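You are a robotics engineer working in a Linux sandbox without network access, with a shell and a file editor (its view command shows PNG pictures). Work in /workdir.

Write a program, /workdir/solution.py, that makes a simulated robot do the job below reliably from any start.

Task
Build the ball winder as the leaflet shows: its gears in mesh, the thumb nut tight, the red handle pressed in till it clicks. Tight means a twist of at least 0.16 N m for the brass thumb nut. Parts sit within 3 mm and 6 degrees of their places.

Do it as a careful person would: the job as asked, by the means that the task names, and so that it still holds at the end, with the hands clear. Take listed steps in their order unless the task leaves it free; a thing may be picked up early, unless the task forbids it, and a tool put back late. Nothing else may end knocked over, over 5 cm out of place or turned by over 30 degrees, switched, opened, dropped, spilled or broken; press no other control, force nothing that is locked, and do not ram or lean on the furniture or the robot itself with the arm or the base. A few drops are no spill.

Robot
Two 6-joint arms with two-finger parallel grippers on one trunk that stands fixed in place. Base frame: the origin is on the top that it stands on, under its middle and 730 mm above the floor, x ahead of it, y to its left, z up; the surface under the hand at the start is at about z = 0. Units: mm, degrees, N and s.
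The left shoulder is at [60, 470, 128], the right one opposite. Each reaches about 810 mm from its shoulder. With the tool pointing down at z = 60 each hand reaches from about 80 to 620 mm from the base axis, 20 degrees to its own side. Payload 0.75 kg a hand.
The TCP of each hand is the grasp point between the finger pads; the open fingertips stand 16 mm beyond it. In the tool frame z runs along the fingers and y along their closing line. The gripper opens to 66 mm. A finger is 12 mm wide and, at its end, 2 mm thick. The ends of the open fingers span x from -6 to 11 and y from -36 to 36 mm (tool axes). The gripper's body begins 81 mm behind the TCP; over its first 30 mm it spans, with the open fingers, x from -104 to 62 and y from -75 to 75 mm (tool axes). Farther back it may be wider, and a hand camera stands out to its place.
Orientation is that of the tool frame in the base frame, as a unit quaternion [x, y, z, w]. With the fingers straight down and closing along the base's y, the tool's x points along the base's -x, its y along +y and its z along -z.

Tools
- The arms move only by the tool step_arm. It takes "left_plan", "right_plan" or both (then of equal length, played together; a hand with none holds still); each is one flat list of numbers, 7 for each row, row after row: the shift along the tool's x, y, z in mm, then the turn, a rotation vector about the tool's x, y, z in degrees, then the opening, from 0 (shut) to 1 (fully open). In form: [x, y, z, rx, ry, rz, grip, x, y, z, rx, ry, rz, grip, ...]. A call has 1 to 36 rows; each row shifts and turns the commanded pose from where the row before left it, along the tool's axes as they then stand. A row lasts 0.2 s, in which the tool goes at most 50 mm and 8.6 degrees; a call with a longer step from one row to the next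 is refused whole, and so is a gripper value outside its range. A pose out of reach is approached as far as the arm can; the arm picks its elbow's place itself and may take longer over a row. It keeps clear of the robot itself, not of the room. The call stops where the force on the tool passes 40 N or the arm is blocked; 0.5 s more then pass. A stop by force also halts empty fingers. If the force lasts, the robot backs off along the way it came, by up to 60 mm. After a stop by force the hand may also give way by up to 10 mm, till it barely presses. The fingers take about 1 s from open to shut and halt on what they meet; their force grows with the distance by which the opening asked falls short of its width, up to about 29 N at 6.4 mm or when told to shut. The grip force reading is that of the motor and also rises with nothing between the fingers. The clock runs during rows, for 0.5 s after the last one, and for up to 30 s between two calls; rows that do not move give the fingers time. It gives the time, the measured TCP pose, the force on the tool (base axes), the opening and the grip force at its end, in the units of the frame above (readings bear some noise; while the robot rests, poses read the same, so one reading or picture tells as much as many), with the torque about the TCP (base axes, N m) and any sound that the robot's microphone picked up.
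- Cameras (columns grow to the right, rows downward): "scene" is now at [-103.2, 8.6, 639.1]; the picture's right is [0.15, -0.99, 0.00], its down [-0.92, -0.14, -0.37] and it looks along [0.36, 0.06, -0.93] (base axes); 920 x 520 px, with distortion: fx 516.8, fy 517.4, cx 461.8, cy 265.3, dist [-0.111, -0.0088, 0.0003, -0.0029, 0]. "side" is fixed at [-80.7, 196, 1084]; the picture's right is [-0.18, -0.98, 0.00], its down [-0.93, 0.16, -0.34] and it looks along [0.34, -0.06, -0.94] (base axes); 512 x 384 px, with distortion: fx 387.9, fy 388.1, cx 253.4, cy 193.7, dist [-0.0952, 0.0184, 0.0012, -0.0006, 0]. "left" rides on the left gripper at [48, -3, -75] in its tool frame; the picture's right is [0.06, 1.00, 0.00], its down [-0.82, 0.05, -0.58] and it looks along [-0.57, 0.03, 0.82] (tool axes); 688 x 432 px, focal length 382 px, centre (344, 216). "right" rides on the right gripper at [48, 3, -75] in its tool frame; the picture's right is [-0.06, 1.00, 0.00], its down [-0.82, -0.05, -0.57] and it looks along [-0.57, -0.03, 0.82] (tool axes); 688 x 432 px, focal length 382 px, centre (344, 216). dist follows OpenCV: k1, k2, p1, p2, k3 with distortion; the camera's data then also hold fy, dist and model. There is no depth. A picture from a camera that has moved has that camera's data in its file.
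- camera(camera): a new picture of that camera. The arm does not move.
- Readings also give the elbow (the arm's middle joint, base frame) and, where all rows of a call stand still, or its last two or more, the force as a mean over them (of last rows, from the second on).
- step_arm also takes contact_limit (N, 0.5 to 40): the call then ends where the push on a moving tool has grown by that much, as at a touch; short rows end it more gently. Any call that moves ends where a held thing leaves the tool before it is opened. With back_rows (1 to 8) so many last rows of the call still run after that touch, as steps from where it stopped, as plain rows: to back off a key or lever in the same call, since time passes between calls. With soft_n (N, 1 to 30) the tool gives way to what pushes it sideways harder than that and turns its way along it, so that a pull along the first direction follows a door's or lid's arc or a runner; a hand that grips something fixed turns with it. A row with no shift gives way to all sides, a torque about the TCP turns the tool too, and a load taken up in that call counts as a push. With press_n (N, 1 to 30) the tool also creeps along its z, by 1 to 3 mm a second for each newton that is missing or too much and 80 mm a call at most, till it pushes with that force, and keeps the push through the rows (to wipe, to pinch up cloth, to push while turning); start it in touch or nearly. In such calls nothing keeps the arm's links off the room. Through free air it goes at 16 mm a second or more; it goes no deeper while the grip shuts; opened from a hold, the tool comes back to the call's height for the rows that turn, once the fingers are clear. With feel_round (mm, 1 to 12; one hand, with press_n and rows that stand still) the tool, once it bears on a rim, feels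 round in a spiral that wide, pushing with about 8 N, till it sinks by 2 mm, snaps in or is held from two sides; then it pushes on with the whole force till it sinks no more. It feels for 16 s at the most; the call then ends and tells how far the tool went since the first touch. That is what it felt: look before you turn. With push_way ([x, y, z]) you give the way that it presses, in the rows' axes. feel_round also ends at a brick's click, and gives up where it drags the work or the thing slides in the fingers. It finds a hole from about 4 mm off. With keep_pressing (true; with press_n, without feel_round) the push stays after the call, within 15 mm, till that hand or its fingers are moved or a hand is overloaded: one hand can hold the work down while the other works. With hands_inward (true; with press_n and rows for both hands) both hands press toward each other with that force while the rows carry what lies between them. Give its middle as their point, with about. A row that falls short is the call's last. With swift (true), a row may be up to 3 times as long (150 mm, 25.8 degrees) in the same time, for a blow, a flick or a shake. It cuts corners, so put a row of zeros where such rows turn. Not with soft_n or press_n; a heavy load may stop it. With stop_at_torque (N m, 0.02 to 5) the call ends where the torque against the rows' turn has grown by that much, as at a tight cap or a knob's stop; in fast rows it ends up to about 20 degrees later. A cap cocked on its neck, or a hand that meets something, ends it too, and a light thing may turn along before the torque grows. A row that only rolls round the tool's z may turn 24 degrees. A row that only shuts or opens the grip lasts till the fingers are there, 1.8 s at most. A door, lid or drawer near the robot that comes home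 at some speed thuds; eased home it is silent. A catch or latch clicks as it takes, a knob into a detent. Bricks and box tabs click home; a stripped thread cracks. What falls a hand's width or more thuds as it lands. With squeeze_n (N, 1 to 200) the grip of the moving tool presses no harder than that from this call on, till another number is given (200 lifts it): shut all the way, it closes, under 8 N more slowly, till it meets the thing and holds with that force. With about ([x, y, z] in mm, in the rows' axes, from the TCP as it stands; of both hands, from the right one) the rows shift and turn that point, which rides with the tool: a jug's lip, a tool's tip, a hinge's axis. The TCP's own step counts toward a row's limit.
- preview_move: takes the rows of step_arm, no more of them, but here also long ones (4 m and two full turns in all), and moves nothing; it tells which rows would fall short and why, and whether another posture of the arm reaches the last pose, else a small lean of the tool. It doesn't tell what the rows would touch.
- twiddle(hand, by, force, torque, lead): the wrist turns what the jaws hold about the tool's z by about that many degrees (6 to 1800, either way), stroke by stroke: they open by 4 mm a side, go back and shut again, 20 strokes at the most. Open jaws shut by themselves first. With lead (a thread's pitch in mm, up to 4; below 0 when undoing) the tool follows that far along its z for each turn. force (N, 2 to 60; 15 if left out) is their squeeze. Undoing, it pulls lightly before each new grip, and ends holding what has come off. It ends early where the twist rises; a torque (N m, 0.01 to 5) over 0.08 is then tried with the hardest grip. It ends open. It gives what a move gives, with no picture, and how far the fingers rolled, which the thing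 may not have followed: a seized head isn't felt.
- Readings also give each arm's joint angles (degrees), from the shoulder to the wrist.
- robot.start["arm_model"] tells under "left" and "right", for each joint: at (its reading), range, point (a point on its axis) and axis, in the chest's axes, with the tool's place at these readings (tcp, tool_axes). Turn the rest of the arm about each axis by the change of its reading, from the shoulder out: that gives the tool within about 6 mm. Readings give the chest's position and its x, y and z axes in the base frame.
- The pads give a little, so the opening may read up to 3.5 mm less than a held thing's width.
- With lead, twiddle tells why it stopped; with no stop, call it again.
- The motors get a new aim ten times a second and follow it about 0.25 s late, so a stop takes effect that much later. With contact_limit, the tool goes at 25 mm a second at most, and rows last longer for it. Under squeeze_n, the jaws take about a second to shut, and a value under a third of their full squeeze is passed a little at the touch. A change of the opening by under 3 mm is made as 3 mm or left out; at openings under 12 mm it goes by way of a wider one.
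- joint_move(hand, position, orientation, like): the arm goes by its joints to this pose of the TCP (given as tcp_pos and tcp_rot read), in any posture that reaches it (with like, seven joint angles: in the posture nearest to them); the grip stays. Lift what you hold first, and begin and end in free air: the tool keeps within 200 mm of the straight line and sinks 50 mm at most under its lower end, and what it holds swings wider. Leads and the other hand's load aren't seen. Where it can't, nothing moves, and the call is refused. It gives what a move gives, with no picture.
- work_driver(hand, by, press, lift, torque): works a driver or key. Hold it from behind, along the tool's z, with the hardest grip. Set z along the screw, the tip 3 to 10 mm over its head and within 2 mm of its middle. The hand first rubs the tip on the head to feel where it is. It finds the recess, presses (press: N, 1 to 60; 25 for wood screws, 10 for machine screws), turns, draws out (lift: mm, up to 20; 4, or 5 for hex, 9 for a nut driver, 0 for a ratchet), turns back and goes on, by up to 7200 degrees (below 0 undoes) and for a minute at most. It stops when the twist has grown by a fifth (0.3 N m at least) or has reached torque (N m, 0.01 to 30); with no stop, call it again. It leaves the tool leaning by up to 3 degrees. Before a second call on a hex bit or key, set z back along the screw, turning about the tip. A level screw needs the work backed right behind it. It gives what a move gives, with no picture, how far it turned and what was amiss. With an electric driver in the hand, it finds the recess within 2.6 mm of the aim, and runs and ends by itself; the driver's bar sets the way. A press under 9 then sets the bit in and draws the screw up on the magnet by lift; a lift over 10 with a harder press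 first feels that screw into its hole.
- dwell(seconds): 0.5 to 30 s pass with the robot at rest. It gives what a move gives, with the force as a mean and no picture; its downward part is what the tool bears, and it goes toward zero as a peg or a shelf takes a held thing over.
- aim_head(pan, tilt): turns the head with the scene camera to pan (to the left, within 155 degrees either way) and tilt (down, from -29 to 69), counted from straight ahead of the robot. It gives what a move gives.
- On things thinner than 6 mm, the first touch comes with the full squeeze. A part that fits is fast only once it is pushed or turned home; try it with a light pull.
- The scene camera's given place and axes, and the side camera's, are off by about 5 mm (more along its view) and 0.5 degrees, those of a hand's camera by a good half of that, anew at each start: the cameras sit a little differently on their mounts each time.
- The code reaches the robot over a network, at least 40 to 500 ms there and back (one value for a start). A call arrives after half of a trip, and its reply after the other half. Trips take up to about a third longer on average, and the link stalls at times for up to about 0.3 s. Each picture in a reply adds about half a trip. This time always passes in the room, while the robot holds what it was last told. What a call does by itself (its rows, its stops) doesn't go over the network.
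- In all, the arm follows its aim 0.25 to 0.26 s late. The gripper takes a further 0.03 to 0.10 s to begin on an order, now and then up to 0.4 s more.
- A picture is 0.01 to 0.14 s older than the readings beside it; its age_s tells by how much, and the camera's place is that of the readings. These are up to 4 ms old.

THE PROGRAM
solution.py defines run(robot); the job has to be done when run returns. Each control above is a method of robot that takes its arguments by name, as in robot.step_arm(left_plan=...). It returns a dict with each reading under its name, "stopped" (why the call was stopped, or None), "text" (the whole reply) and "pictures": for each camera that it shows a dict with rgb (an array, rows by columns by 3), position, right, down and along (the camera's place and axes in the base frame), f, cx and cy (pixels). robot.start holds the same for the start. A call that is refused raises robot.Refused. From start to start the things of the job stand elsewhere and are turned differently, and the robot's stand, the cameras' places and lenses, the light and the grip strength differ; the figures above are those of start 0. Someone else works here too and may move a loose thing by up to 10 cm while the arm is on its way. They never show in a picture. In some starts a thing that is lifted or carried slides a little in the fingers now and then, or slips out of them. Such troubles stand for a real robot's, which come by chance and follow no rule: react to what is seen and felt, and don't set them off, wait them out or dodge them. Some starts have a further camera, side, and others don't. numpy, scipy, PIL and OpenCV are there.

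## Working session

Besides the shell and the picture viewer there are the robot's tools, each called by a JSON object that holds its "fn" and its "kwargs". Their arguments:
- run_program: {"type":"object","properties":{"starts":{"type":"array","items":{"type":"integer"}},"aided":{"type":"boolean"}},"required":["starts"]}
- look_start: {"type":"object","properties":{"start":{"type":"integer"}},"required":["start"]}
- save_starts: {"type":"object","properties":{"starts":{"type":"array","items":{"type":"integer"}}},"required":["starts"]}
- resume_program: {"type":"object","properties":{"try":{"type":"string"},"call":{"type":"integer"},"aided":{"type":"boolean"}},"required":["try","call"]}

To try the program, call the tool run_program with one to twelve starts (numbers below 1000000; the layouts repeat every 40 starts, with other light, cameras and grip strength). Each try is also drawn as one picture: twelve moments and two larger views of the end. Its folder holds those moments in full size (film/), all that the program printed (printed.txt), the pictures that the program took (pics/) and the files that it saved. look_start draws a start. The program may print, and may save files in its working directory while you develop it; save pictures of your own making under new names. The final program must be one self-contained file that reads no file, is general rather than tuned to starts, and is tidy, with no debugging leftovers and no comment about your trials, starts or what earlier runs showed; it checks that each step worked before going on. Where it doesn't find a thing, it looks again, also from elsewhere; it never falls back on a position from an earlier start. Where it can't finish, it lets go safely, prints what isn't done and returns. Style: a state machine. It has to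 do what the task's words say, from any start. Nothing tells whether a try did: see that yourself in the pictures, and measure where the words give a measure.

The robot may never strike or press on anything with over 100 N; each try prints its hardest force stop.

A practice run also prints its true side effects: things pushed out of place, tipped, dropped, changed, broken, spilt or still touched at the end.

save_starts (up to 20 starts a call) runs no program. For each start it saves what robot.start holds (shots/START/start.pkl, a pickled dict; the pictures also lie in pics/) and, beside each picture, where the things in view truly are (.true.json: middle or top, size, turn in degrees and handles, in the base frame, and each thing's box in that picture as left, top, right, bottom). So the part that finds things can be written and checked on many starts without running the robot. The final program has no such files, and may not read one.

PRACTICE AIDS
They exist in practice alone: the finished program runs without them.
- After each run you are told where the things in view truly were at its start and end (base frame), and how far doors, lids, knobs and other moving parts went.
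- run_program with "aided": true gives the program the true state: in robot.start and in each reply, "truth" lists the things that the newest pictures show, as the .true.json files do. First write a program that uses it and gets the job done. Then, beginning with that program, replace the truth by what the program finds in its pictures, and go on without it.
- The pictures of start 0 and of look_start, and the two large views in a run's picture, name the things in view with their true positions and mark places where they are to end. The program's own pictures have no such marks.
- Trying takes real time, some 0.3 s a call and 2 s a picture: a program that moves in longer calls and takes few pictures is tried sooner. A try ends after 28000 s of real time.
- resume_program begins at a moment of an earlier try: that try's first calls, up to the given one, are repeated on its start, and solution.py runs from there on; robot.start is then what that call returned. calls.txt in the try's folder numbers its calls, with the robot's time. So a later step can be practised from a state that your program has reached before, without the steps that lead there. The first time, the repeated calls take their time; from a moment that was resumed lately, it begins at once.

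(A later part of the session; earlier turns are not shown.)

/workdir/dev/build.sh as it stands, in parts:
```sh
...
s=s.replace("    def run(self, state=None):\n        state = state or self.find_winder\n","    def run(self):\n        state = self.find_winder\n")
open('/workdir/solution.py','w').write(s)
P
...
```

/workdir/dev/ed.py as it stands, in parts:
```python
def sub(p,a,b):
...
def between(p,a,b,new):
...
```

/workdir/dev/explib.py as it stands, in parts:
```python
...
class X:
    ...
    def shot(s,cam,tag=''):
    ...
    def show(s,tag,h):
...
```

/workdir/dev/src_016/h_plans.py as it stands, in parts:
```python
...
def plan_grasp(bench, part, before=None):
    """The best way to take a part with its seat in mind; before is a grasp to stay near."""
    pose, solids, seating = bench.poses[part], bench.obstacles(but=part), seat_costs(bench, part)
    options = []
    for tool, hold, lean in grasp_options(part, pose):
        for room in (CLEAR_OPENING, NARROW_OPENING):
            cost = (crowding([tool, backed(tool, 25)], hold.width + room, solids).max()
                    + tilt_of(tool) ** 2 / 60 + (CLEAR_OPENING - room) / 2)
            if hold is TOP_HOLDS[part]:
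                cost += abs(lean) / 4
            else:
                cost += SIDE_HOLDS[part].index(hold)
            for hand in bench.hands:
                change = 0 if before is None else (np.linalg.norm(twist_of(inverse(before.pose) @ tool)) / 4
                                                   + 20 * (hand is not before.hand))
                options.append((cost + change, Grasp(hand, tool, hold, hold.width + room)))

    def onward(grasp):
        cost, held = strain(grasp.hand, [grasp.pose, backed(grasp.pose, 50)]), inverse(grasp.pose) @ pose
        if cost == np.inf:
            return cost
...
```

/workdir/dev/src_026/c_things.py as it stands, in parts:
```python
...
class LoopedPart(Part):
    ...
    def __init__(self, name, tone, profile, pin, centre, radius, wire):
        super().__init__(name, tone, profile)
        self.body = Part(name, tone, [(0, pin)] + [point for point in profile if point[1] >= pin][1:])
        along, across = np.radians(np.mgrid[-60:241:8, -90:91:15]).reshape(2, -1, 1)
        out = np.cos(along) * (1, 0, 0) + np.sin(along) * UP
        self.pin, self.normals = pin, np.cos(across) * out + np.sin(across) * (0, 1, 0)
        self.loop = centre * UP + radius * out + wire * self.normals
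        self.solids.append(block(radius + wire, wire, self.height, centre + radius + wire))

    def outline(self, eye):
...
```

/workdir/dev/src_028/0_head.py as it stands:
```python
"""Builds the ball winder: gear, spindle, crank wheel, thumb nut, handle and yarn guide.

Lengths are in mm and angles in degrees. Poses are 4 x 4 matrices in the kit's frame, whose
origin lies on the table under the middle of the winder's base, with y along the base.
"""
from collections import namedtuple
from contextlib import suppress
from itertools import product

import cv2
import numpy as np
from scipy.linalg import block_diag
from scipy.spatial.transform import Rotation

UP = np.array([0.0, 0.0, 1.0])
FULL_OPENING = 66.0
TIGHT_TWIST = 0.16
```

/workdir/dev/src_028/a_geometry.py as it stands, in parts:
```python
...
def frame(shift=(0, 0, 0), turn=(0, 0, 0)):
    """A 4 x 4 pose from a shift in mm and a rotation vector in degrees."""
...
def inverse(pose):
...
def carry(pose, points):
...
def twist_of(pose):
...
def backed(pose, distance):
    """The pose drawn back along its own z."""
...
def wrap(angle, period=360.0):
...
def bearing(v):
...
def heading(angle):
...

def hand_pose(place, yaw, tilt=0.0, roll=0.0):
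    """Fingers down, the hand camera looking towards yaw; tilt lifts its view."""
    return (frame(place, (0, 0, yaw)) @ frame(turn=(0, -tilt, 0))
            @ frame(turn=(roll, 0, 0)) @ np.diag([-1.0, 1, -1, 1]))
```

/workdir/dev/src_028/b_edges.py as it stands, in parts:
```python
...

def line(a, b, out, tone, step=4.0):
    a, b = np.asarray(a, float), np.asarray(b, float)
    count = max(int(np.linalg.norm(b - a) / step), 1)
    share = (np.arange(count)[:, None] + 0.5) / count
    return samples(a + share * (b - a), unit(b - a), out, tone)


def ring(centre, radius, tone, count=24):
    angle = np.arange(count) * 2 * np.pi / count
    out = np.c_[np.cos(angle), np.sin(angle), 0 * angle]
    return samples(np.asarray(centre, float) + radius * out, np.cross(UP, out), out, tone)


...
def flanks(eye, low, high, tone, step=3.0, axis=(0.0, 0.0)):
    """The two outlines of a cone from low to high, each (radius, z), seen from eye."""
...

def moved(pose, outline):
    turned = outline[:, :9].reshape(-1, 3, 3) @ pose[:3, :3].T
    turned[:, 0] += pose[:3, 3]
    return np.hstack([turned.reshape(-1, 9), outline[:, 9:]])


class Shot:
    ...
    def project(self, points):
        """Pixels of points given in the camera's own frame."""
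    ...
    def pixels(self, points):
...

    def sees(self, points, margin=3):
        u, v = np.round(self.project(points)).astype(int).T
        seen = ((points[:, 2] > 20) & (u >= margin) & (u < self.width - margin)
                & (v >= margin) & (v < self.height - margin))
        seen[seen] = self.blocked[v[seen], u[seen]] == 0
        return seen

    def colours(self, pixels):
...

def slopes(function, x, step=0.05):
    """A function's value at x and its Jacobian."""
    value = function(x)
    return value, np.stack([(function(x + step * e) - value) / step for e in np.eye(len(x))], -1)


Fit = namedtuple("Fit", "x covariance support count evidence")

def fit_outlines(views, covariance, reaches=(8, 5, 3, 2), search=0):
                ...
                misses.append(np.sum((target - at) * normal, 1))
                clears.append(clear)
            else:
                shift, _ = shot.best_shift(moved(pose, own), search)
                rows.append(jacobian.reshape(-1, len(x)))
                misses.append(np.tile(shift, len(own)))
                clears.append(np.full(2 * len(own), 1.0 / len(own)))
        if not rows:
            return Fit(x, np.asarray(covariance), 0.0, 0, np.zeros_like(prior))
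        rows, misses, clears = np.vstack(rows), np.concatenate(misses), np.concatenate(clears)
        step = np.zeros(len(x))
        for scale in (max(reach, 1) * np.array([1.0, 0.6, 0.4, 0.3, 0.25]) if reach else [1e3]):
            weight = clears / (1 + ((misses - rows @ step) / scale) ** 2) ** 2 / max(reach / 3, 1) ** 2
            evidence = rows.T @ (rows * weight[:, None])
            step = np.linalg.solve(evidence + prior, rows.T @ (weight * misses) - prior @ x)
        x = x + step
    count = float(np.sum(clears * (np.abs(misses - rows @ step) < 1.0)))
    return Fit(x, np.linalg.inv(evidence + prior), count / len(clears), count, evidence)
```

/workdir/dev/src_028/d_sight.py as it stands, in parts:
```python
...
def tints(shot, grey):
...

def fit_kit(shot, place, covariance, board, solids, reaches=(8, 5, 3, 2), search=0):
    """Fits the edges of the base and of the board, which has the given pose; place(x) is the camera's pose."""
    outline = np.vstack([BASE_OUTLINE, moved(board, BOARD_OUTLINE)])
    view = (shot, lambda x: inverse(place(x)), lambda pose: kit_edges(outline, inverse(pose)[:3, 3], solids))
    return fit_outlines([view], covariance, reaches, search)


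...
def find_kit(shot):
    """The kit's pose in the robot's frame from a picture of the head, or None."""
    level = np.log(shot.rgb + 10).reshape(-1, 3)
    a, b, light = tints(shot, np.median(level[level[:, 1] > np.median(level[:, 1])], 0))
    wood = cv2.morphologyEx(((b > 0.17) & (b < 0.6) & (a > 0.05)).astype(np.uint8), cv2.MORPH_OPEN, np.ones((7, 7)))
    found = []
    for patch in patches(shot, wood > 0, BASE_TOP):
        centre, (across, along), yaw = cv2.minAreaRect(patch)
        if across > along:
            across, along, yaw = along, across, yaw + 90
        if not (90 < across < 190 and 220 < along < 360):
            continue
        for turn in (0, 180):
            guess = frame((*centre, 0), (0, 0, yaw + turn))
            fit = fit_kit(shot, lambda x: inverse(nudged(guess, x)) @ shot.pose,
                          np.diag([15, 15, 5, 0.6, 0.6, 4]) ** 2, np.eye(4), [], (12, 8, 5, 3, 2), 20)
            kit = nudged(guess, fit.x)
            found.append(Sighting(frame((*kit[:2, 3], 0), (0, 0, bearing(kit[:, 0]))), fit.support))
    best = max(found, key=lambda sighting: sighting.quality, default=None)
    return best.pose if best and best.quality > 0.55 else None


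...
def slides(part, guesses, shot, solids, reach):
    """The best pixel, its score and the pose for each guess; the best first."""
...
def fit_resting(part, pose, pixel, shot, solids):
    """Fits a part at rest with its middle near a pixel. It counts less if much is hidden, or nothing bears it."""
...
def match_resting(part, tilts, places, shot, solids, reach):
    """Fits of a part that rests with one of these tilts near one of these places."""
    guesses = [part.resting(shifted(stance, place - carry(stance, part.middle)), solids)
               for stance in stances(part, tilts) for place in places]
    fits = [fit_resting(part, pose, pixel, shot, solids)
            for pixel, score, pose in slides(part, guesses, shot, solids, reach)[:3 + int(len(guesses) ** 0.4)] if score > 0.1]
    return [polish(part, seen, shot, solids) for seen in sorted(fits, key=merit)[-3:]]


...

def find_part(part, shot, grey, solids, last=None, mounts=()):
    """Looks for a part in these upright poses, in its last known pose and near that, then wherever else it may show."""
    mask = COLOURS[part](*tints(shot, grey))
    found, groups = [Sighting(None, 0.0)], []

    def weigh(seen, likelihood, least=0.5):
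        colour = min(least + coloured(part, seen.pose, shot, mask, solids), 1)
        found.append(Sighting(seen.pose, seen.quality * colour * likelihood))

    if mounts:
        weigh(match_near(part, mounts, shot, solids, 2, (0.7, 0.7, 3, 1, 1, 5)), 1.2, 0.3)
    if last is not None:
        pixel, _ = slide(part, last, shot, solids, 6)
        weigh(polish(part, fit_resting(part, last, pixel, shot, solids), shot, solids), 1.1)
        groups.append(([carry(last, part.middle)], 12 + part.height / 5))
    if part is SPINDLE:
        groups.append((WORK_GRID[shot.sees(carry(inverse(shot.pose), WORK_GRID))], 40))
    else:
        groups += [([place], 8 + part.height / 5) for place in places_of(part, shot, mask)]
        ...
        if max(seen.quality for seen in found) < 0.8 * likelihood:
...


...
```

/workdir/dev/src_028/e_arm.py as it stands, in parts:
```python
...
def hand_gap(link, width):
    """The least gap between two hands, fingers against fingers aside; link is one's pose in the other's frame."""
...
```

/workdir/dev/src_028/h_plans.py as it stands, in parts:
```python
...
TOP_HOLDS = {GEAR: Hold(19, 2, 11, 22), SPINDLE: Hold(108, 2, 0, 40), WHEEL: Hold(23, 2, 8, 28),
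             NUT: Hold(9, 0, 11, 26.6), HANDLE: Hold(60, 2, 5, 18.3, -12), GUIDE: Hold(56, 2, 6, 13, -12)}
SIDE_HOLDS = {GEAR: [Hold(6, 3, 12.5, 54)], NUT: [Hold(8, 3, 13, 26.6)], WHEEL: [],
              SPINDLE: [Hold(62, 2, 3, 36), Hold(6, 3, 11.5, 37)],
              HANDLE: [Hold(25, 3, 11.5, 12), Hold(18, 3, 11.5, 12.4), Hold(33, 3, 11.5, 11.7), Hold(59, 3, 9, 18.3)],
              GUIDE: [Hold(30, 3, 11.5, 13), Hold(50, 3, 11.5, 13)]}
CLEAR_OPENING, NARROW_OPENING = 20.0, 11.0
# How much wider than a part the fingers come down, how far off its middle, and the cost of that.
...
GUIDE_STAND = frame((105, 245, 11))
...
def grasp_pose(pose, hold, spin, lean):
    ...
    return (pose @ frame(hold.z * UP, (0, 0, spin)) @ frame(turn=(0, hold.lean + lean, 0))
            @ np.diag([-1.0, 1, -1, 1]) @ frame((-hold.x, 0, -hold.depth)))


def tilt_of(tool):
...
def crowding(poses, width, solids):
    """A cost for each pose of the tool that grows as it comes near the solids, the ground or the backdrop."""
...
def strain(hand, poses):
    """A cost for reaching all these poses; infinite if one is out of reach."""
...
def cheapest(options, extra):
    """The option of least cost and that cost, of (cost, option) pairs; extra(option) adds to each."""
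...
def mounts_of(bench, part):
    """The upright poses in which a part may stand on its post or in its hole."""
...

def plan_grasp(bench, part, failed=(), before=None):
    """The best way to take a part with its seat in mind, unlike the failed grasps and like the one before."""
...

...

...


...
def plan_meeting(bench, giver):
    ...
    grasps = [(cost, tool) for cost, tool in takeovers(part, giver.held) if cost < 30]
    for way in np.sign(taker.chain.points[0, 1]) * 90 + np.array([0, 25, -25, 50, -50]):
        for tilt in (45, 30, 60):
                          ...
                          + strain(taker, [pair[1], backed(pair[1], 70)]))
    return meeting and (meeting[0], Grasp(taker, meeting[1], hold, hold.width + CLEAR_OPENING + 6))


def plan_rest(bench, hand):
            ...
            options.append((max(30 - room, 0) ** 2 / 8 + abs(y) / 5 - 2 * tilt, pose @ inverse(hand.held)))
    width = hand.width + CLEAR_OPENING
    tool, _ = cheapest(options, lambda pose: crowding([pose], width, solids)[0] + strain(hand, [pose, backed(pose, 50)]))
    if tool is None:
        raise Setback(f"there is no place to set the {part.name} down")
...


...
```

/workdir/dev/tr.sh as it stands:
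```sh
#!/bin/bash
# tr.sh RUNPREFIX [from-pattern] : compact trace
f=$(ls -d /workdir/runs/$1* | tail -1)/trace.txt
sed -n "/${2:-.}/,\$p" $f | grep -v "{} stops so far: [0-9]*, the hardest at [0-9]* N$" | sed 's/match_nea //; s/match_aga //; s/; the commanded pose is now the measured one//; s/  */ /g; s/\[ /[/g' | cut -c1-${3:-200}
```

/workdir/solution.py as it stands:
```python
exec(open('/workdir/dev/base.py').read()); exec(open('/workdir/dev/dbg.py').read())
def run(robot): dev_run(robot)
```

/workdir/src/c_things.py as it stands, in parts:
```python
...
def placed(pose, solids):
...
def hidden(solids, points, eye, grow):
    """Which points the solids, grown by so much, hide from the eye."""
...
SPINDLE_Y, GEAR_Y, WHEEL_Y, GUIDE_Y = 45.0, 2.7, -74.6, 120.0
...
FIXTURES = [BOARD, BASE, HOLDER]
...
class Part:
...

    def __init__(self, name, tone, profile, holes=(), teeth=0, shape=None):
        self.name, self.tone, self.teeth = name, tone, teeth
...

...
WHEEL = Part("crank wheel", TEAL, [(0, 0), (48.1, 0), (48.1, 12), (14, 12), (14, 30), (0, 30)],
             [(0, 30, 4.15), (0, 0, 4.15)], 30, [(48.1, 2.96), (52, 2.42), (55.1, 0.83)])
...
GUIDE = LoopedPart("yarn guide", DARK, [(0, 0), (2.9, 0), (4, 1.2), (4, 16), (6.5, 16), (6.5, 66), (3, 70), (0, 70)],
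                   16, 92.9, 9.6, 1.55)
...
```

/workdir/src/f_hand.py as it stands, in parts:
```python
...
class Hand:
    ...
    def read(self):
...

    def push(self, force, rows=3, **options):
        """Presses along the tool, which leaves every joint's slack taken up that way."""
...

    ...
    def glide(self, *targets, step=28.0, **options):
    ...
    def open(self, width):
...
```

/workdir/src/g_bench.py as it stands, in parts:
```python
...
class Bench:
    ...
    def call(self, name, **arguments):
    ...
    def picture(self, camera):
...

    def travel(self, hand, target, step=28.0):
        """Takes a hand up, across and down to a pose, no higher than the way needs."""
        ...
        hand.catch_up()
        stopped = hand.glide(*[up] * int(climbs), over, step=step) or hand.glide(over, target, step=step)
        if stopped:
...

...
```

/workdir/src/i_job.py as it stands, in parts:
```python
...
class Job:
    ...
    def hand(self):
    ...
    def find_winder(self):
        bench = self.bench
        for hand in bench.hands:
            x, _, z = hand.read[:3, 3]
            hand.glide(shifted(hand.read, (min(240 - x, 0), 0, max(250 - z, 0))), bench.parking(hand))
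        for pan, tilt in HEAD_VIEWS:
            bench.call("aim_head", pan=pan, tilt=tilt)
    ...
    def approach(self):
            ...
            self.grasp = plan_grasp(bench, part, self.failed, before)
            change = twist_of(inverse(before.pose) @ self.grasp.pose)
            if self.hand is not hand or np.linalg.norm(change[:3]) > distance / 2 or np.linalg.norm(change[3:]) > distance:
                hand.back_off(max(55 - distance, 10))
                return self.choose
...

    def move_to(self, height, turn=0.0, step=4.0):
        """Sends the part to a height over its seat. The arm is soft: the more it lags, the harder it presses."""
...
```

```bash
cd /workdir; dev/tr.sh 029_start131 "^== screw" 130 | grep -v " roll " | head -52; echo ------; dev/tr.sh 029_start129 "^== approach .131" 150 | head -60
```

```text
== screw [156] t=230.9 real=331 thumb nut right
 [160] pic 45 r LOOSE d=0.0/0.0 at [0.4 -76.8 95.5] w 38.8
 thumb nut q0.52 [-0.1 -74.8 76.4] tilt 0.1 yaw -0.0
 [161] settle 1x [-0.5 0.3 0.8] F [-2.0, -13.6, -1.7]
 [166] pic 46 r LOOSE d=0.0/0.0 at [0.8 -74.2 94.8] w 38.4
 thumb nut q0.64 [0. -74.7 75.4] tilt 0.2 yaw 0.0
 [166] settle 0x [0.1 -0.9 0.1] F [-1.1, -7.6, -0.4]
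 [171] pic 47 r LOOSE d=0.0/0.0 at [1. -73.6 94.9] w 38.8
 thumb nut q0.62 [0.1 -74.6 75.9] tilt 0.1 yaw -0.0
 [171] settle 0x [-0.2 -1.2 0.5] F [-3.0, -12.5, -3.0]
 [176] pic 48 r LOOSE d=0.0/0.0 at [0.9 -73.7 94.3] w 38.8
 thumb nut q0.63 [0. -74.6 74.8] tilt 0.1 yaw 0.0
 [177] settle 1x [-1.2 -0.4 -0. ] F [2.9, 16.0, -0.6]
 [182] pic 49 r LOOSE d=0.0/0.0 at [0.8 -75.4 94.4] w 38.4
 thumb nut q0.49 [0. -74.6 74.9] tilt 0.1 yaw 0.0
 [182] settle 0x [1.2 -0.1 0. ] F [3.1, 9.7, -2.4]
 [187] pic 50 r LOOSE d=0.0/0.0 at [-0.6 -76.1 94.4] w 38.8
 thumb nut q0.54 [-0.3 -74.8 74.2] tilt 0.1 yaw -0.0
 [187] settle 0x [0.8 1. -0.7] F [1.3, 9.3, -2.9]
 [192] pic 51 r LOOSE d=0.0/0.0 at [-0.4 -76.3 93.9] w 38.8
 thumb nut q0.30 [-0.2 -74.8 72.3] tilt 0.1 yaw -0.0
 [195] settle 3x [-0.5 0.4 -1. ] F [-2.4, -13.9, -2.4]
 [200] pic 52 r LOOSE d=0.0/0.0 at [0.1 -72. 92.9] w 38.4
 thumb nut q0.58 [-0.2 -74.7 72.8] tilt 0.1 yaw -0.0
 [203] settle 3x [0.9 0.5 -0.7] F [3.4, 15.5, 0.4]
 [208] pic 53 r LOOSE d=0.0/0.0 at [-1.3 -76.8 92.5] w 38.8
 thumb nut q0.39 [-0.4 -74.8 71.7] tilt 0.1 yaw -0.0
 [210] settle 2x [-1.1 -0.3 0.3] F [-1.8, -13.7, -2.9]
 [215] pic 54 r LOOSE d=0.0/0.0 at [1.4 -73.5 91.5] w 38.8
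 thumb nut q0.54 [-0. -74.6 72. ] tilt 0.1 yaw -0.0
 [217] settle 2x [0.7 -0.6 -0.3] F [-1.1, -14.8, -2.5]
 [222] pic 55 r LOOSE d=0.0/0.0 at [-0.6 -74.5 91.4] w 38.2
 thumb nut q0.61 [-0.1 -74.7 71. ] tilt 0.1 yaw 0.0
 [222] settle 0x [-0.5 0.3 -0.9] F [-1.8, -11.2, -1.9]
 [224 t=365.9] step_arm {'stop_at_torque': 0.12} stopped in row 8 (right hand): the torque grew by the amount asked
 [227] pic 56 r LOOSE d=0.0/0.0 at [0.3 -74.3 91.9] w 38.6
 thumb nut q0.57 [-0. -74.6 71. ] tilt 0.0 yaw -0.0
 [227] settle 0x [-0. -0.4 -1.4] F [-2.1, -7.2, -1.6]
== tighten [228] t=370.1 real=555 thumb nut right
== release [233] t=377.0 real=570 thumb nut right
== verify [235] t=381.6 real=574 thumb nut right
 [236] pic 57 r d=0.6/0.2 at [0.2 -75.6 132.6] w 45.8
 thumb nut q0.41 [-0.3 -74.8 70.5] tilt 0.3 yaw -23.4
 [239] pic 58 r d=0.5/0.1 at [0.2 -107. 150.2] w 65.7
 crank wheel q0.69 [-0.5 -74.9 39. ] tilt 0.4 yaw 4.8
 find_cran crank wheel q0.61 [-0.5 -74.9 39. ] tilt 0.4 yaw -67.2
== survey [239] t=384.6 real=578 handle right
 [242] pic 59 overview True [-0.9 -0.7 -0.3]
 find_part handle q0.91 [156.4 176.9 14. ] tilt 85.2 yaw -49.2
 find_part yarn guide q0.90 [105.1 246.2 10.6] tilt 0.6 yaw -1.0
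== choose [242] t=391.1 real=585 handle right
== approach [242] t=391.1 real=590 handle left
------
== approach [131] t=270.7 real=431 thumb nut right
 [135] pic 39 r d=5.2/1.0 at [164.1 -157. 82.8] w 46.8
 match_lyi thumb nut q0.65 [172.1 -160.2 4.1] tilt 0.0 yaw -0.0
 [136] settle 0x [1.1 1.3 1. ] F [1.2, 2.7, 5.3]
 [137] pic 40 r LOOSE d=0.0/0.0 at [173.2 -161.4 45.1] w 46.8
 match_lyi thumb nut q0.27 [172.4 -160. 4. ] tilt 0.0 yaw -0.0
 find_part thumb nut q0.77 [167.5 -159. 4.2] tilt 19.9 yaw 122.8
== take [137] t=286.0 real=448 thumb nut right
 [141] settle 2x [-0.1 0.5 1.3] F [-2.1, -3.7, -3.9]
 [144] pic 41 r d=0.3/0.1 at [171.7 -159.9 53.3] w 26.0
 thumb nut q0.47 [167.8 -159.4 34.3] tilt 21.2 yaw 122.6
== route [144] t=297.9 real=459 thumb nut right
== align [144] t=297.9 real=459 thumb nut right
 [147] pic 42 r d=0.8/0.3 at [1.1 -72.2 122.6] w 26.0
 thumb nut q0.46 [-1.2 -74.7 102.9] tilt 1.0 yaw 0.0
 [149] pic 43 r d=0.2/0.1 at [2.5 -72.5 114.5] w 26.0
 thumb nut q0.62 [0.5 -74.7 94.8] tilt 0.7 yaw -0.2
== enter [149] t=309.5 real=473 thumb nut right
 [150] glide to [0. -74.6 89. ] miss [-0.3 -0.7 -0. ] [0.1 -0.1 0.3] F [0.6, 3.3, 5.8]
 [151] glide to [0. -74.6 86. ] miss [-0.1 -0.7 -2.3] [-0.2 -0. -0.2] F [-0.9, -4.7, 0.2]
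 [152] glide to [0. -74.6 80.7] miss [-0.4 -0.4 -1. ] [0.1 -0. -0.2] F [0.7, 4.0, 4.6]
 [153] glide to [0. -74.6 76.7] miss [-0.9 -0.6 1.7] [0.3 0. 0.1] F [-0.2, 3.5, 4.6]
 [154] glide to [0. -74.6 75.4] miss [-0.7 -0.2 1.3] [0.2 0.1 0.1] F [-0.7, 1.0, 5.5]
 [155] pic 44 r d=0.2/0.1 at [1.6 -72.5 96.5] w 26.0
 thumb nut q0.78 [3.4 -70.9 77.9] tilt 23.3 yaw -3.1
 SETBACK the thumb nut does not go in
== recover [155] t=317.5 real=485 thumb nut right
 [157] pic 45 overview True [0.4 -0.7 0.3]
 [158] pic 46 r d=0.0/0.0 at [1.8 -71.1 115.8] w 26.0
 thumb nut q0.59 [3.8 -69.6 96.7] tilt 23.1 yaw -3.5
== route [158] t=319.6 real=492 thumb nut right
== align [158] t=319.6 real=492 thumb nut right
 [161] pic 47 r d=0.7/0.1 at [5.2 -74.1 125.1] w 26.0
 thumb nut q0.23 [-0.1 -74.8 106.3] tilt 0.7 yaw -40.0
 SETBACK the thumb nut does not show in the fingers
== recover [161] t=325.5 real=498 thumb nut right
 [163] pic 48 overview True [0.4 -0.4 0.3]
 [164] pic 49 r d=0.1/0.1 at [5.2 -74.3 125.2] w 26.0
 thumb nut q0.23 [-0.1 -75. 106.3] tilt 0.8 yaw -40.2
 SETBACK the thumb nut does not show in the fingers
== recover [164] t=327.2 real=503 thumb nut right
 [166] pic 50 overview True [0.4 -0.3 0.3]
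== set_down [166] t=329.4 real=506 thumb nut right
 [169] settle 0x [2.2 0.7 -1.6] F [1.2, -0.2, 8.7]
== survey [171] t=346.0 real=526 thumb nut right
 [174] pic 51 overview True [0.4 -0.6 0.3]
 find_part thumb nut q0.90 [129.6 -15. 9. ] tilt 0.0 yaw 0.0
 find_part handle q0.83 [155.1 -64.5 12.8] tilt 91.2 yaw 151.2
 find_part yarn guide q0.96 [106.3 245.2 10.7] tilt 0.5 yaw -0.5
== search [174] t=352.8 real=534 thumb nut right
 [177] pic 52 l d=0.5/0.0 at [91. -18.6 133.1] w 66.0
 find_part thumb nut q0.96 [129.1 -15.3 9.2] tilt 0.1 yaw -0.0
== choose [177] t=359.9 real=543 thumb nut right
== approach [179] t=366.8 real=548 thumb nut right
 [182] pic 53 r d=0.5/0.1 at [128.2 -13.7 85.4] w 46.5
 match_lyi thumb nut q0.74 [129.2 -15. 9.2] tilt 0.1 yaw -0.0
 [184] settle 1x [0.3 -1.3 1.8] F [-6.3, -16.3, -1.2]
 [185] pic 54 r d=0.2/0.1 at [130.3 -15.8 49.3] w 46.5
 match_lyi thumb nut q0.74 [129.2 -14.4 9.3] tilt 0.1 yaw -0.0
== take [185] t=376.6 real=557 thumb nut right
```

```bash
cd /workdir; dev/tr.sh 029_start130 "^== approach .129" 150 | head -42; echo ------; dev/tr.sh 029_start127 "^== take .229" 150 | head -28;  python3 dev/show.py 029_start129 "[39,40,41,42,43,44,46,47]" 4 0.6
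```

```text
== approach [129] t=261.4 real=458 thumb nut left
 [133] pic 39 l d=0.8/0.6 at [164.9 132.7 76.3] w 47.1
 match_lyi thumb nut q0.21 [171. 145.5 13.5] tilt 158.7 yaw 82.5
 find_part thumb nut q0.78 [163.2 145.2 6.6] tilt 40.8 yaw 117.2
 [134] settle 0x [0.5 -0.5 0.5] F [0.5, -3.6, 5.1]
 [135] pic 40 l LOOSE d=0.0/0.0 at [159.9 138.3 45.5] w 47.1
 match_lyi thumb nut q0.74 [162.4 145.5 6.5] tilt 45.4 yaw 116.1
== take [135] t=287.2 real=485 thumb nut left
 [139] settle 2x [0. -0.7 -0.1] F [3.1, -4.8, -4.3]
 [141 t=298.4] step_arm {} stopped in row 4 (left hand): the held thing left the tool
 SETBACK the thumb nut slipped out
== recover [141] t=298.4 real=495 thumb nut left
== survey [143] t=301.2 real=497 thumb nut left
 [147] pic 41 overview True [-0.1 0.1 -0. ]
 find_part thumb nut q0.80 [158.6 143.7 10.2] tilt 57.0 yaw 103.5
 find_part handle q0.91 [170.9 6.6 10.3] tilt 81.4 yaw -7.2
 find_part yarn guide q0.91 [105.3 245. 11.1] tilt 0.3 yaw -0.4
== search [147] t=312.3 real=507 thumb nut left
 [150] pic 42 l d=0.9/0.3 at [128.1 133.4 129. ] w 66.0
 find_part thumb nut q0.91 [163.4 144.3 5.3] tilt 44.2 yaw 124.4
== choose [150] t=319.2 real=513 thumb nut left
== approach [150] t=319.2 real=519 thumb nut left
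 [154] pic 43 l d=0.3/0.1 at [153.6 145.5 76.7] w 47.1
 match_lyi thumb nut q0.82 [162.6 143.8 5.7] tilt 43.5 yaw 125.1
 [155] settle 0x [-1.8 0.4 0.2] F [-0.9, -1.5, 4.3]
 [156] pic 44 l LOOSE d=0.0/0.0 at [156.2 143.1 44.6] w 47.1
 match_lyi thumb nut q0.77 [162. 143.9 6.7] tilt 45.6 yaw 123.7
== take [156] t=341.2 real=545 thumb nut left
 [158] settle 0x [-0.6 0.2 -1.3] F [-0.2, -1.4, 5.1]
 [161] pic 45 l LOOSE d=0.0/0.0 at [162.1 144.6 53. ] w 25.7
 thumb nut q0.78 [162.9 144.7 36.3] tilt 45.9 yaw 123.7
== route [161] t=349.4 real=552 thumb nut left
== set_down [161] t=349.4 real=552 thumb nut left
 [166] settle 1x [3. 0.1 -0.8] F [3.4, -4.4, 7.4]
== survey [168] t=372.9 real=588 thumb nut left
 [171] pic 46 overview True [-0.1 0.1 -0. ]
 find_part thumb nut q0.92 [108.4 20.8 9. ] tilt 0.0 yaw 0.0
 find_part handle q0.91 [171.1 6.5 10.1] tilt 81.2 yaw -7.3
 find_part yarn guide q0.93 [105.3 244.9 11.1] tilt 0.3 yaw -0.6
== search [171] t=381.6 real=596 thumb nut left
 [174] pic 47 r d=0.3/0.1 at [133.3 -3.7 129. ] w 66.0
 find_part thumb nut q0.78 [107.8 21. 9.3] tilt 0.0 yaw -0.0
------
== take [229] t=430.4 real=655 handle left
 [232] settle 1x [-0.4 0.1 -2.4] F [0.4, 2.5, 14.3]
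 [235] pic 61 l d=0.1/0.1 at [142. 193.2 52.3] w 10.8
 handle q0.74 [142.6 165.4 45.9] tilt 99.9 yaw -177.1
== route [235] t=440.1 real=668 handle left
== hand_over [235] t=440.1 real=668 handle left
 [238] pic 62 l d=0.7/0.4 at [72.2 -32.3 181. ] w 10.5
 handle q0.72 [84.1 -24.5 158.5] tilt 62.7 yaw -32.2
 SETBACK the right arm cannot reach there
== recover [240] t=457.8 real=688 handle left
 [245] pic 63 overview True [-0.1 -1.5 -0.1]
 [246] pic 64 l d=0.4/0.1 at [72.1 -32.5 181.2] w 10.5
 handle q0.86 [84. -25. 157.1] tilt 64.9 yaw -32.7
== route [246] t=468.7 real=702 handle left
== hand_over [246] t=468.7 real=702 handle left
 [249] pic 65 l d=0.2/0.1 at [74.7 -28.1 184.8] w 10.5
 handle q0.90 [85.9 -23.7 159.3] tilt 59.1 yaw -33.5
 [252] settle 0x [0.7 0.8 1.1] F [-2.6, -11.1, -2.1]
 [253] pic 66 r d=2.1/0.1 at [22.1 -91. 214.9] w 44.5
 handle q0.72 [86.2 -24. 160. ] tilt 59.1 yaw -33.9
 [254] settle 0x [0.1 -0.4 -0.5] F [-2.4, -10.0, -0.6]
 [255] pic 67 r d=0.2/0.1 at [31.3 -74.1 205.8] w 44.5
 handle q0.75 [86.2 -24.4 160.2] tilt 59.0 yaw -33.8
 [257] settle 1x [-0.1 0.6 1. ] F [1.9, 13.4, -0.5]
 [264] pic 68 r d=0.1/0.0 at [43.2 -58.8 193.5] w 17.2
 handle q0.73 [85.9 -23.9 159.8] tilt 58.4 yaw -33.7
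== route [264] t=499.4 real=739 handle right
== sight [264] t=499.4 real=739 handle right
```

View /workdir/view/a.png

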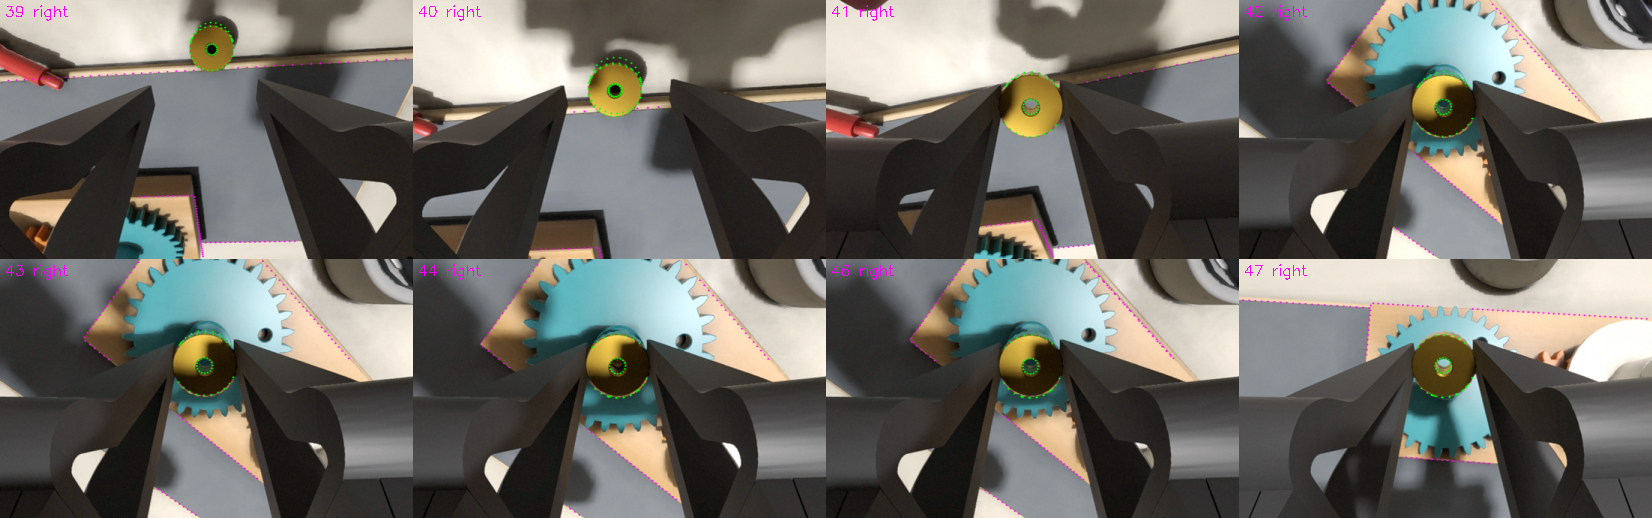

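```bash
cd /workdir; dev/build.sh final; cat > dev/unused.py <<'E'
import ast,re,collections
s=open('/workdir/solution.py').read(); t=ast.parse(s)
words=collections.Counter(re.findall(r'[A-Za-z_]\w*',re.sub(r'""".*?"""|#.*','',s)))
for n in ast.walk(t):
    if isinstance(n,(ast.FunctionDef,ast.ClassDef)) and words[n.name]<2: print('def',n.name)
    if isinstance(n,ast.Name) and isinstance(n.ctx,ast.Store) and words[n.id]<2: print('name',n.id)
    if isinstance(n,ast.Attribute) and isinstance(n.ctx,ast.Store) and words[n.attr]<2: print('attr',n.attr)
    if isinstance(n,ast.FunctionDef):
        loads={m.id for m in ast.walk(n) if isinstance(m,ast.Name) and isinstance(m.ctx,ast.Load)}
        for a in n.args.args:
            if a.arg not in loads and a.arg!='self': print('arg',n.name,a.arg)
        for m in ast.walk(n):
            if isinstance(m,ast.Name) and isinstance(m.ctx,ast.Store) and m.id not in loads and m.id!='_': print('local',n.name,m.id)
# defaults never overridden
calls=collections.defaultdict(list)
for n in ast.walk(t):
    if isinstance(n,ast.Call):
        f=n.func; nm=f.id if isinstance(f,ast.Name) else f.attr if isinstance(f,ast.Attribute) else None
        calls[nm].append(n)
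for n in ast.walk(t):
    if isinstance(n,ast.FunctionDef) and n.args.defaults and n.name!='__init__':
        args=[a.arg for a in n.args.args if a.arg!='self']
        for a in args[len(args)-len(n.args.defaults):]:
            i=args.index(a); used=[len(c.args)>i or any(isinstance(x,ast.Starred) for x in c.args) or any(k.arg==a for k in c.keywords) for c in calls[n.name]]
            if not any(used): print('default never overridden',n.name,a)
            if all(used): print('default never used',n.name,a)
print('longest line',max(map(len,s.split('\n'))), 'over 120:',sum(len(l)>120 for l in s.split('\n')))
E
python3 dev/unused.py; python3 -m pyflakes solution.py 2>&1 | head -3; grep -n "\.covariance" solution.py
```

```text
  2086  12609 100766 solution.py
local find_kit light
default never overridden hand_pose roll
default never used line step
default never used ring count
default never used flanks step
default never overridden slopes step
default never used fit_kit reaches
default never used fit_kit search
default never used find_part last
default never used find_part mounts
default never used plan_grasp failed
default never overridden sees margin
default never used push rows
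default never overridden travel step
default never used move_to turn
longest line 129 over 120: 15
python3.13: No module named pyflakes
```

```bash
cd /workdir; awk 'length>120{print FILENAME":"FNR": "$0}' src/*.py; grep -n "flanks(" src/*.py; grep -n "hand_pose(" dev/faults.py dev/t_plan.py dev/t_drop.py dev/show.py dev/zoom.py | head
```

```text
src/c_things.py:72:     for solid in FIXTURES + [solid for solid in solids if solid.round and solid.half[0] > 50 and solid.pose[2, 2] > 0.99]:
src/c_things.py:153:         self.loop, self.stem = centre * UP + radius * out + wire * self.normals, ((wire, self.height), (wire, centre - radius))
src/d_sight.py:250:             for pixel, score, pose in slides(part, guesses, shot, solids, reach)[:3 + int(len(guesses) ** 0.4)] if score > 0.1]
src/d_sight.py:306:         if np.all(shot.sees(carry(inverse(shot.pose), outer)) & ~hidden(solids + placed(pose, WHEEL.core[1:]), inner, eye, 1)):
src/d_sight.py:307:             inside, around = (np.log(shot.colours(shot.pixels(points)) + 10) @ (1, -0.5, -0.5) for points in (inner, outer))
src/f_hand.py:224:         self.bench.call("step_arm", **{f"{self.side}_plan": [v for share in shares for v in [0.0] * 6 + [float(share)]]})
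src/h_plans.py:131:         leans += [(hold, wrap(plumb + more)) for hold in SIDE_HOLDS[part] for more in (0, 12, -12, 25, -25, 36, -36, 44, -44)
src/h_plans.py:154:             cost += abs(lean) / 4 if hold is TOP_HOLDS[part] else SIDE_HOLDS[part].index(hold) + 2 * max(abs(lean) - 125, 0)
src/h_plans.py:181:     gap = [min(between + 2, *(hand_gap(held @ backed(tool, distance), 40) for distance in (0, 25, 50))) for tool in tools]
src/h_plans.py:197:                     options += [(cost + (tilt_of(offer) ** 2 + tilt ** 2) / 200, (offer, pose @ tool)) for cost, tool in grasps]
src/h_plans.py:198:     meeting, _ = cheapest(options, lambda pair: crowding(pair, 40, solids).sum() + strain(giver, [pair[0], backed(pair[0], 60)])
src/h_plans.py:219:     tool, _ = cheapest(options, lambda pose: crowding([pose], width, solids)[0] + strain(hand, [pose, backed(pose, 50)]))
src/i_job.py:85:         mounts = [bench.board @ GUIDE_STAND] * (part is GUIDE) + mounts_of(bench, part) * (part is self.part and self.grasps > 0)
src/i_job.py:141:             views = [hand_pose((0, WHEEL_Y, level) - 32 * heading(yaw), yaw) for yaw in (-90 * hand.sense, 0, -150 * hand.sense)]
src/i_job.py:184:             if self.hand is not hand or np.linalg.norm(change[:3]) > distance / 2 or np.linalg.norm(change[3:]) > distance:
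src/b_edges.py:40:def flanks(eye, low, high, tone, step=3.0, axis=(0.0, 0.0)):
src/c_things.py:133:        edges += [flanks(eye, low, high, self.tone, 2.5) for low, high in self.walls if high[1] - low[1] > 3]
src/c_things.py:162:        return np.vstack([super().outline(eye), loop[shows], flanks(eye, *self.stem, ANY, 1.5)])
```

```bash
cd /workdir; cat > /tmp/e2.py <<'E'
exec(open('/workdir/dev/ed.py').read())
sub('src/a_geometry.py','''def hand_pose(place, yaw, tilt=0.0, roll=0.0):''','''def hand_pose(place, yaw, tilt=0.0):''')
sub('src/a_geometry.py','''    return (frame(place, (0, 0, yaw)) @ frame(turn=(0, -tilt, 0))
            @ frame(turn=(roll, 0, 0)) @ np.diag([-1.0, 1, -1, 1]))''','''    return frame(place, yaw * UP) @ frame(turn=(0, -tilt, 0)) @ FINGERS_DOWN''')
sub('src/0_head.py','''FULL_OPENING =''','''FINGERS_DOWN = np.diag([-1.0, 1, -1, 1])
FULL_OPENING =''')
sub('src/h_plans.py','''@ np.diag([-1.0, 1, -1, 1]) @ frame((-hold.x''','''@ FINGERS_DOWN @ frame((-hold.x''')
sub('src/b_edges.py','def line(a, b, out, tone, step=4.0):','def line(a, b, out, tone, step):')
sub('src/b_edges.py','def ring(centre, radius, tone, count=24):','def ring(centre, radius, tone, count):')
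between('src/b_edges.py','def flanks(','def moved(','''def flanks(eye, low, high, tone, step):
    """The two outlines of a cone from low to high, each (radius, z), seen from eye."""
    (r0, z0), (r1, z1) = low, high
    radius = r0 + (r1 - r0) * (eye[2] - z0) / (z1 - z0)
    distance = np.hypot(eye[0], eye[1])
    if abs(radius) > 0.9 * distance:
        return np.zeros((0, 12))
    spread = np.degrees(np.arccos(radius / distance))
    outs = [heading(bearing(eye) + side * spread) for side in (-1, 1)]
    return np.vstack([line(r0 * out + z0 * UP, r1 * out + z1 * UP, out, tone, step) for out in outs])


''')
sub('src/b_edges.py','''    def sees(self, points, margin=3):
        u, v = np.round(self.project(points)).astype(int).T
        seen = ((points[:, 2] > 20) & (u >= margin) & (u < self.width - margin)
                & (v >= margin) & (v < self.height - margin))
''','''    def sees(self, points):
        """Which points, given in the camera's own frame, show in the picture."""
        u, v = np.round(self.project(points)).astype(int).T
        seen = (points[:, 2] > 20) & (u >= 3) & (u < self.width - 3) & (v >= 3) & (v < self.height - 3)
''')
sub('src/b_edges.py','''def slopes(function, x, step=0.05):
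    """A function's value at x and its Jacobian."""
    value = function(x)
''','''def slopes(function, x):
    """A function's value at x and its Jacobian."""
    value, step = function(x), 0.05
''')
sub('src/b_edges.py','''Fit = namedtuple("Fit", "x covariance support count evidence")''','''# The support is the share of the edges that fit, the count their number, the evidence what they tell about x.
Fit = namedtuple("Fit", "x support count evidence")''')
sub('src/b_edges.py','Fit(x, np.asarray(covariance), 0.0, 0,','Fit(x, 0.0, 0,')
sub('src/b_edges.py','Fit(x, np.linalg.inv(evidence + prior), count /','Fit(x, count /')
sub('src/d_sight.py','solids, reaches=(8, 5, 3, 2), search=0):\n    """Fits the edges of the base','solids, reaches, search):\n    """Fits the edges of the base')
sub('src/d_sight.py','    a, b, light = tints(shot, np.median(','    a, b, _ = tints(shot, np.median(')
sub('src/d_sight.py','solids, last=None, mounts=()):\n    """Looks for a part in these upright poses, in its last known pose and near that, then wherever else it may show."""','solids, last, mounts):\n    """Looks for a part in these upright poses, in and near its last known pose if any, then wherever it may show."""')
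sub('src/d_sight.py','''    fits = [fit_resting(part, pose, pixel, shot, solids)
            for pixel, score, pose in slides(part, guesses, shot, solids, reach)[:3 + int(len(guesses) ** 0.4)] if score > 0.1]
''','''    best = slides(part, guesses, shot, solids, reach)[:3 + int(len(guesses) ** 0.4)]
    fits = [fit_resting(part, pose, pixel, shot, solids) for pixel, score, pose in best if score > 0.1]
''')
sub('src/d_sight.py','''        if np.all(shot.sees(carry(inverse(shot.pose), outer)) & ~hidden(solids + placed(pose, WHEEL.core[1:]), inner, eye, 1)):
            inside, around = (np.log(shot.colours(shot.pixels(points)) + 10) @ (1, -0.5, -0.5) for points in (inner, outer))
''','''        covered = hidden(solids + placed(pose, WHEEL.core[1:]), inner, eye, 1)
        if np.all(shot.sees(carry(inverse(shot.pose), outer)) & ~covered):
            inside, around = (np.log(shot.colours(shot.pixels(rim)) + 10) @ (1, -0.5, -0.5) for rim in (inner, outer))
''')
sub('src/c_things.py','''    for solid in FIXTURES + [solid for solid in solids if solid.round and solid.half[0] > 50 and solid.pose[2, 2] > 0.99]:
''','''    discs = [solid for solid in solids if solid.round and solid.half[0] > 50 and solid.pose[2, 2] > 0.99]
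    for solid in FIXTURES + discs:
''')
sub('src/c_things.py','''        self.loop, self.stem = centre * UP + radius * out + wire * self.normals, ((wire, self.height), (wire, centre - radius))
''','''        self.loop = centre * UP + radius * out + wire * self.normals
        self.stem = (wire, self.height), (wire, centre - radius)
''')
sub('src/f_hand.py','''        self.bench.call("step_arm", **{f"{self.side}_plan": [v for share in shares for v in [0.0] * 6 + [float(share)]]})
''','''        plan = [v for share in shares for v in [0.0] * 6 + [float(share)]]
        self.bench.call("step_arm", **{f"{self.side}_plan": plan})
''')
sub('src/f_hand.py','def push(self, force, rows=3, **options):','def push(self, force, rows, **options):')
sub('src/g_bench.py','def travel(self, hand, target, step=28.0):','def travel(self, hand, target):')
sub('src/g_bench.py','over, step=step) or hand.glide(over, target, step=step)','over) or hand.glide(over, target)')
sub('src/h_plans.py','def plan_grasp(bench, part, failed=(), before=None):','def plan_grasp(bench, part, failed, before=None):')
sub('src/h_plans.py','''        leans += [(hold, wrap(plumb + more)) for hold in SIDE_HOLDS[part] for more in (0, 12, -12, 25, -25, 36, -36, 44, -44)
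                  if 50 < abs(wrap(plumb + more)) < (180 if hold.z < 10 else 125)]
''','''        leans += [(hold, lean) for hold in SIDE_HOLDS[part] for lean in wrap(plumb + SIDE_LEANS)
                  if 50 < abs(lean) < (180 if hold.z < 10 else 125)]
''')
sub('src/h_plans.py','''CLEAR_OPENING, NARROW_OPENING =''','''SIDE_LEANS = np.array([0, 12, -12, 25, -25, 36, -36, 44, -44])
CLEAR_OPENING, NARROW_OPENING =''')
sub('src/h_plans.py','''            cost += abs(lean) / 4 if hold is TOP_HOLDS[part] else SIDE_HOLDS[part].index(hold) + 2 * max(abs(lean) - 125, 0)
''','''            if hold is TOP_HOLDS[part]:
                cost += abs(lean) / 4
            else:
                cost += SIDE_HOLDS[part].index(hold) + 2 * max(abs(lean) - 125, 0)
''')
sub('src/h_plans.py','''    gap = [min(between + 2, *(hand_gap(held @ backed(tool, distance), 40) for distance in (0, 25, 50))) for tool in tools]
''','''    gap = [min(between + 2, *(hand_gap(held @ backed(tool, back), 40) for back in (0, 25, 50))) for tool in tools]
''')
between('src/h_plans.py','''    for way in np.sign(taker.chain.points[0, 1])''','''    return meeting and''','''    ways = 90 * taker.sense + np.array([0, 25, -25, 50, -50])
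    for way, tilt, spin in product(ways, (45, 30, 60), range(0, 360, 20)):
        pose = frame(place, way * UP) @ frame(turn=(0, tilt, 0)) @ frame(-hold.z / 2 * UP, spin * UP)
        offer = pose @ inverse(giver.held)
        if tilt_of(offer) < 70:
            leaning = (tilt_of(offer) ** 2 + tilt ** 2) / 200
            options += [(cost + leaning, (offer, pose @ tool)) for cost, tool in grasps]

    def reaching(pair):
        offer, tool = pair
        return (crowding(pair, 40, solids).sum() + strain(giver, [offer, backed(offer, 60)])
                + strain(taker, [tool, backed(tool, 70)]))

    meeting, _ = cheapest(options, reaching)
''')
sub('src/h_plans.py','''    width = hand.width + CLEAR_OPENING
    tool, _ = cheapest(options, lambda pose: crowding([pose], width, solids)[0] + strain(hand, [pose, backed(pose, 50)]))
''','''
    def reaching(tool):
        return crowding([tool], hand.width + CLEAR_OPENING, solids)[0] + strain(hand, [tool, backed(tool, 50)])

    tool, _ = cheapest(options, reaching)
''')
sub('src/i_job.py','''        bench = self.bench
        mounts = [bench.board @ GUIDE_STAND] * (part is GUIDE) + mounts_of(bench, part) * (part is self.part and self.grasps > 0)
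''','''        bench = self.bench
        mounts = [bench.board @ GUIDE_STAND] if part is GUIDE else []
        if part is self.part and self.grasps:
            mounts += mounts_of(bench, part)
''')
sub('src/i_job.py','''            views = [hand_pose((0, WHEEL_Y, level) - 32 * heading(yaw), yaw) for yaw in (-90 * hand.sense, 0, -150 * hand.sense)]
''','''            yaws = hand.sense * np.array([-90, 0, -150])
            views = [hand_pose((0, WHEEL_Y, level) - 32 * heading(yaw), yaw) for yaw in yaws]
''')
sub('src/i_job.py','''            change = twist_of(inverse(before.pose) @ self.grasp.pose)
            if self.hand is not hand or np.linalg.norm(change[:3]) > distance / 2 or np.linalg.norm(change[3:]) > distance:
''','''            shift, turn = np.linalg.norm(twist_of(inverse(before.pose) @ self.grasp.pose).reshape(2, 3), axis=1)
            if self.hand is not hand or shift > distance / 2 or turn > distance:
''')
sub('src/i_job.py','def move_to(self, height, turn=0.0, step=4.0):','def move_to(self, height, turn, step=4.0):')
E
python3 /tmp/e2.py; dev/build.sh final; python3 dev/unused.py; cat dev/t_plan.py | head -40; timeout 500 python3 dev/t_plan.py "range(0,6)"
```

```text
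  2103  12638 100823 solution.py
longest line 120 over 120: 0
exec(open('/workdir/dev/base.py').read())
class R:
    Refused=Exception
    def __init__(s,i): s.start=start(i)
    def camera(s,camera): return dict(pictures={camera:s.start['pictures'][camera]})
for i in eval(sys.argv[1]):
    b=Bench(R(i)); S=Shot(b.picture('scene')); b.kit=find_kit(S); S=b.overview(*b.reading['head pan, tilt']); grey=mat_grey(S,FIXTURES)
    row=f'{i:2d}'; t=time.time()
    for p in PARTS:
        s=find_part(p,S,grey,FIXTURES+b.standing(),None,[GUIDE_STAND]*(p is GUIDE)); b.poses[p]=s.pose; row+=f' {s.quality:.2f}'
    row+=f' g{np.linalg.norm(s.pose[:3,3]-GUIDE_STAND[:3,3]):.0f}'; b.poses[GUIDE]=GUIDE_STAND
    for p in PARTS:
        try: g=plan_grasp(b,p)
        except Setback as e: row+=f' | {e}'; continue
        held=inverse(g.pose)@b.poses[p]; c=crowding([g.pose],g.opening,b.obstacles(but=p))[0]; del b.poses[p]
        row+=f' |{g.hand.side[0]} t{tilt_of(g.pose):.0f} c{c:.0f}'+(' narrow' if g.opening-g.hold.width<15 else '')
        g.hand.load,g.hand.held,hand=p,held,g.hand
        if g.hold is not TOP_HOLDS[p]:
            row+=f' z{g.hold.z}'
            if seat_costs(b,p)[b.other(hand)]>=40 or takeovers(p,held)[0][0]>=30: row+=' RELAY'; plan_rest(b,hand); hand=None
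            else: tool,g2=plan_meeting(b,hand); row+=f' meet{tilt_of(tool):.0f}/{tilt_of(g2.pose):.0f}'; held=inverse(g2.pose)@tool@held; hand=g2.hand
        if hand:
            seat,cost=plan_seat(b,hand,p,held); row+=f' s{cost:.0f}'
            if cost>=40: row+=' RELAY'; plan_rest(b,g.hand)
        g.hand.load=None; b.poses[p]=frame(seat_of(b,p),(0,0,180*(p is WHEEL)))
    print(row,f'{time.time()-t:.0f}s',flush=True)Traceback (most recent call last):
  File "/workdir/dev/t_plan.py", line 13, in <module>
    try: g=plan_grasp(b,p)
           ~~~~~~~~~~^^^^^
TypeError: plan_grasp() missing 1 required positional argument: 'failed'
```

```bash
cd /workdir; sed -i 's/plan_grasp(b,p)/plan_grasp(b,p,())/' dev/t_plan.py; timeout 500 python3 dev/t_plan.py "range(0,4)"
```

```text
 0 0.75 0.65 0.82 0.92 0.92 0.96 g1 |r t0 c0 s2 |l t0 c0 s0 |r t0 c0 s0 |r t0 c0 s0 |l t12 c2 z25 meet44/42 s7 |l t12 c0 s23 30s
 1 0.69 0.72 0.71 0.84 0.95 0.86 g1 |l t0 c0 s0 |l t0 c0 s0 |r t0 c0 s0 |r t0 c0 s0 |l t12 c0 z33 meet43/42 s6 |l t12 c0 s23 13s
 2 0.69 0.70 0.74 0.92 0.86 0.89 g1 |l t0 c1 s0 |l t0 c0 s0 |r t0 c0 s0 |l t0 c0 s4 |r t0 c0 z25 meet56/53 s7 |l t12 c0 s22 12s
 3 0.76 0.77 0.82 0.83 0.80 0.86 g1 |l t0 c0 s0 |l t0 c0 s0 |r t0 c0 s0 |r t0 c0 s0 |l t12 c0 z25 meet31/42 s6 |l t12 c0 s23 9s
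```

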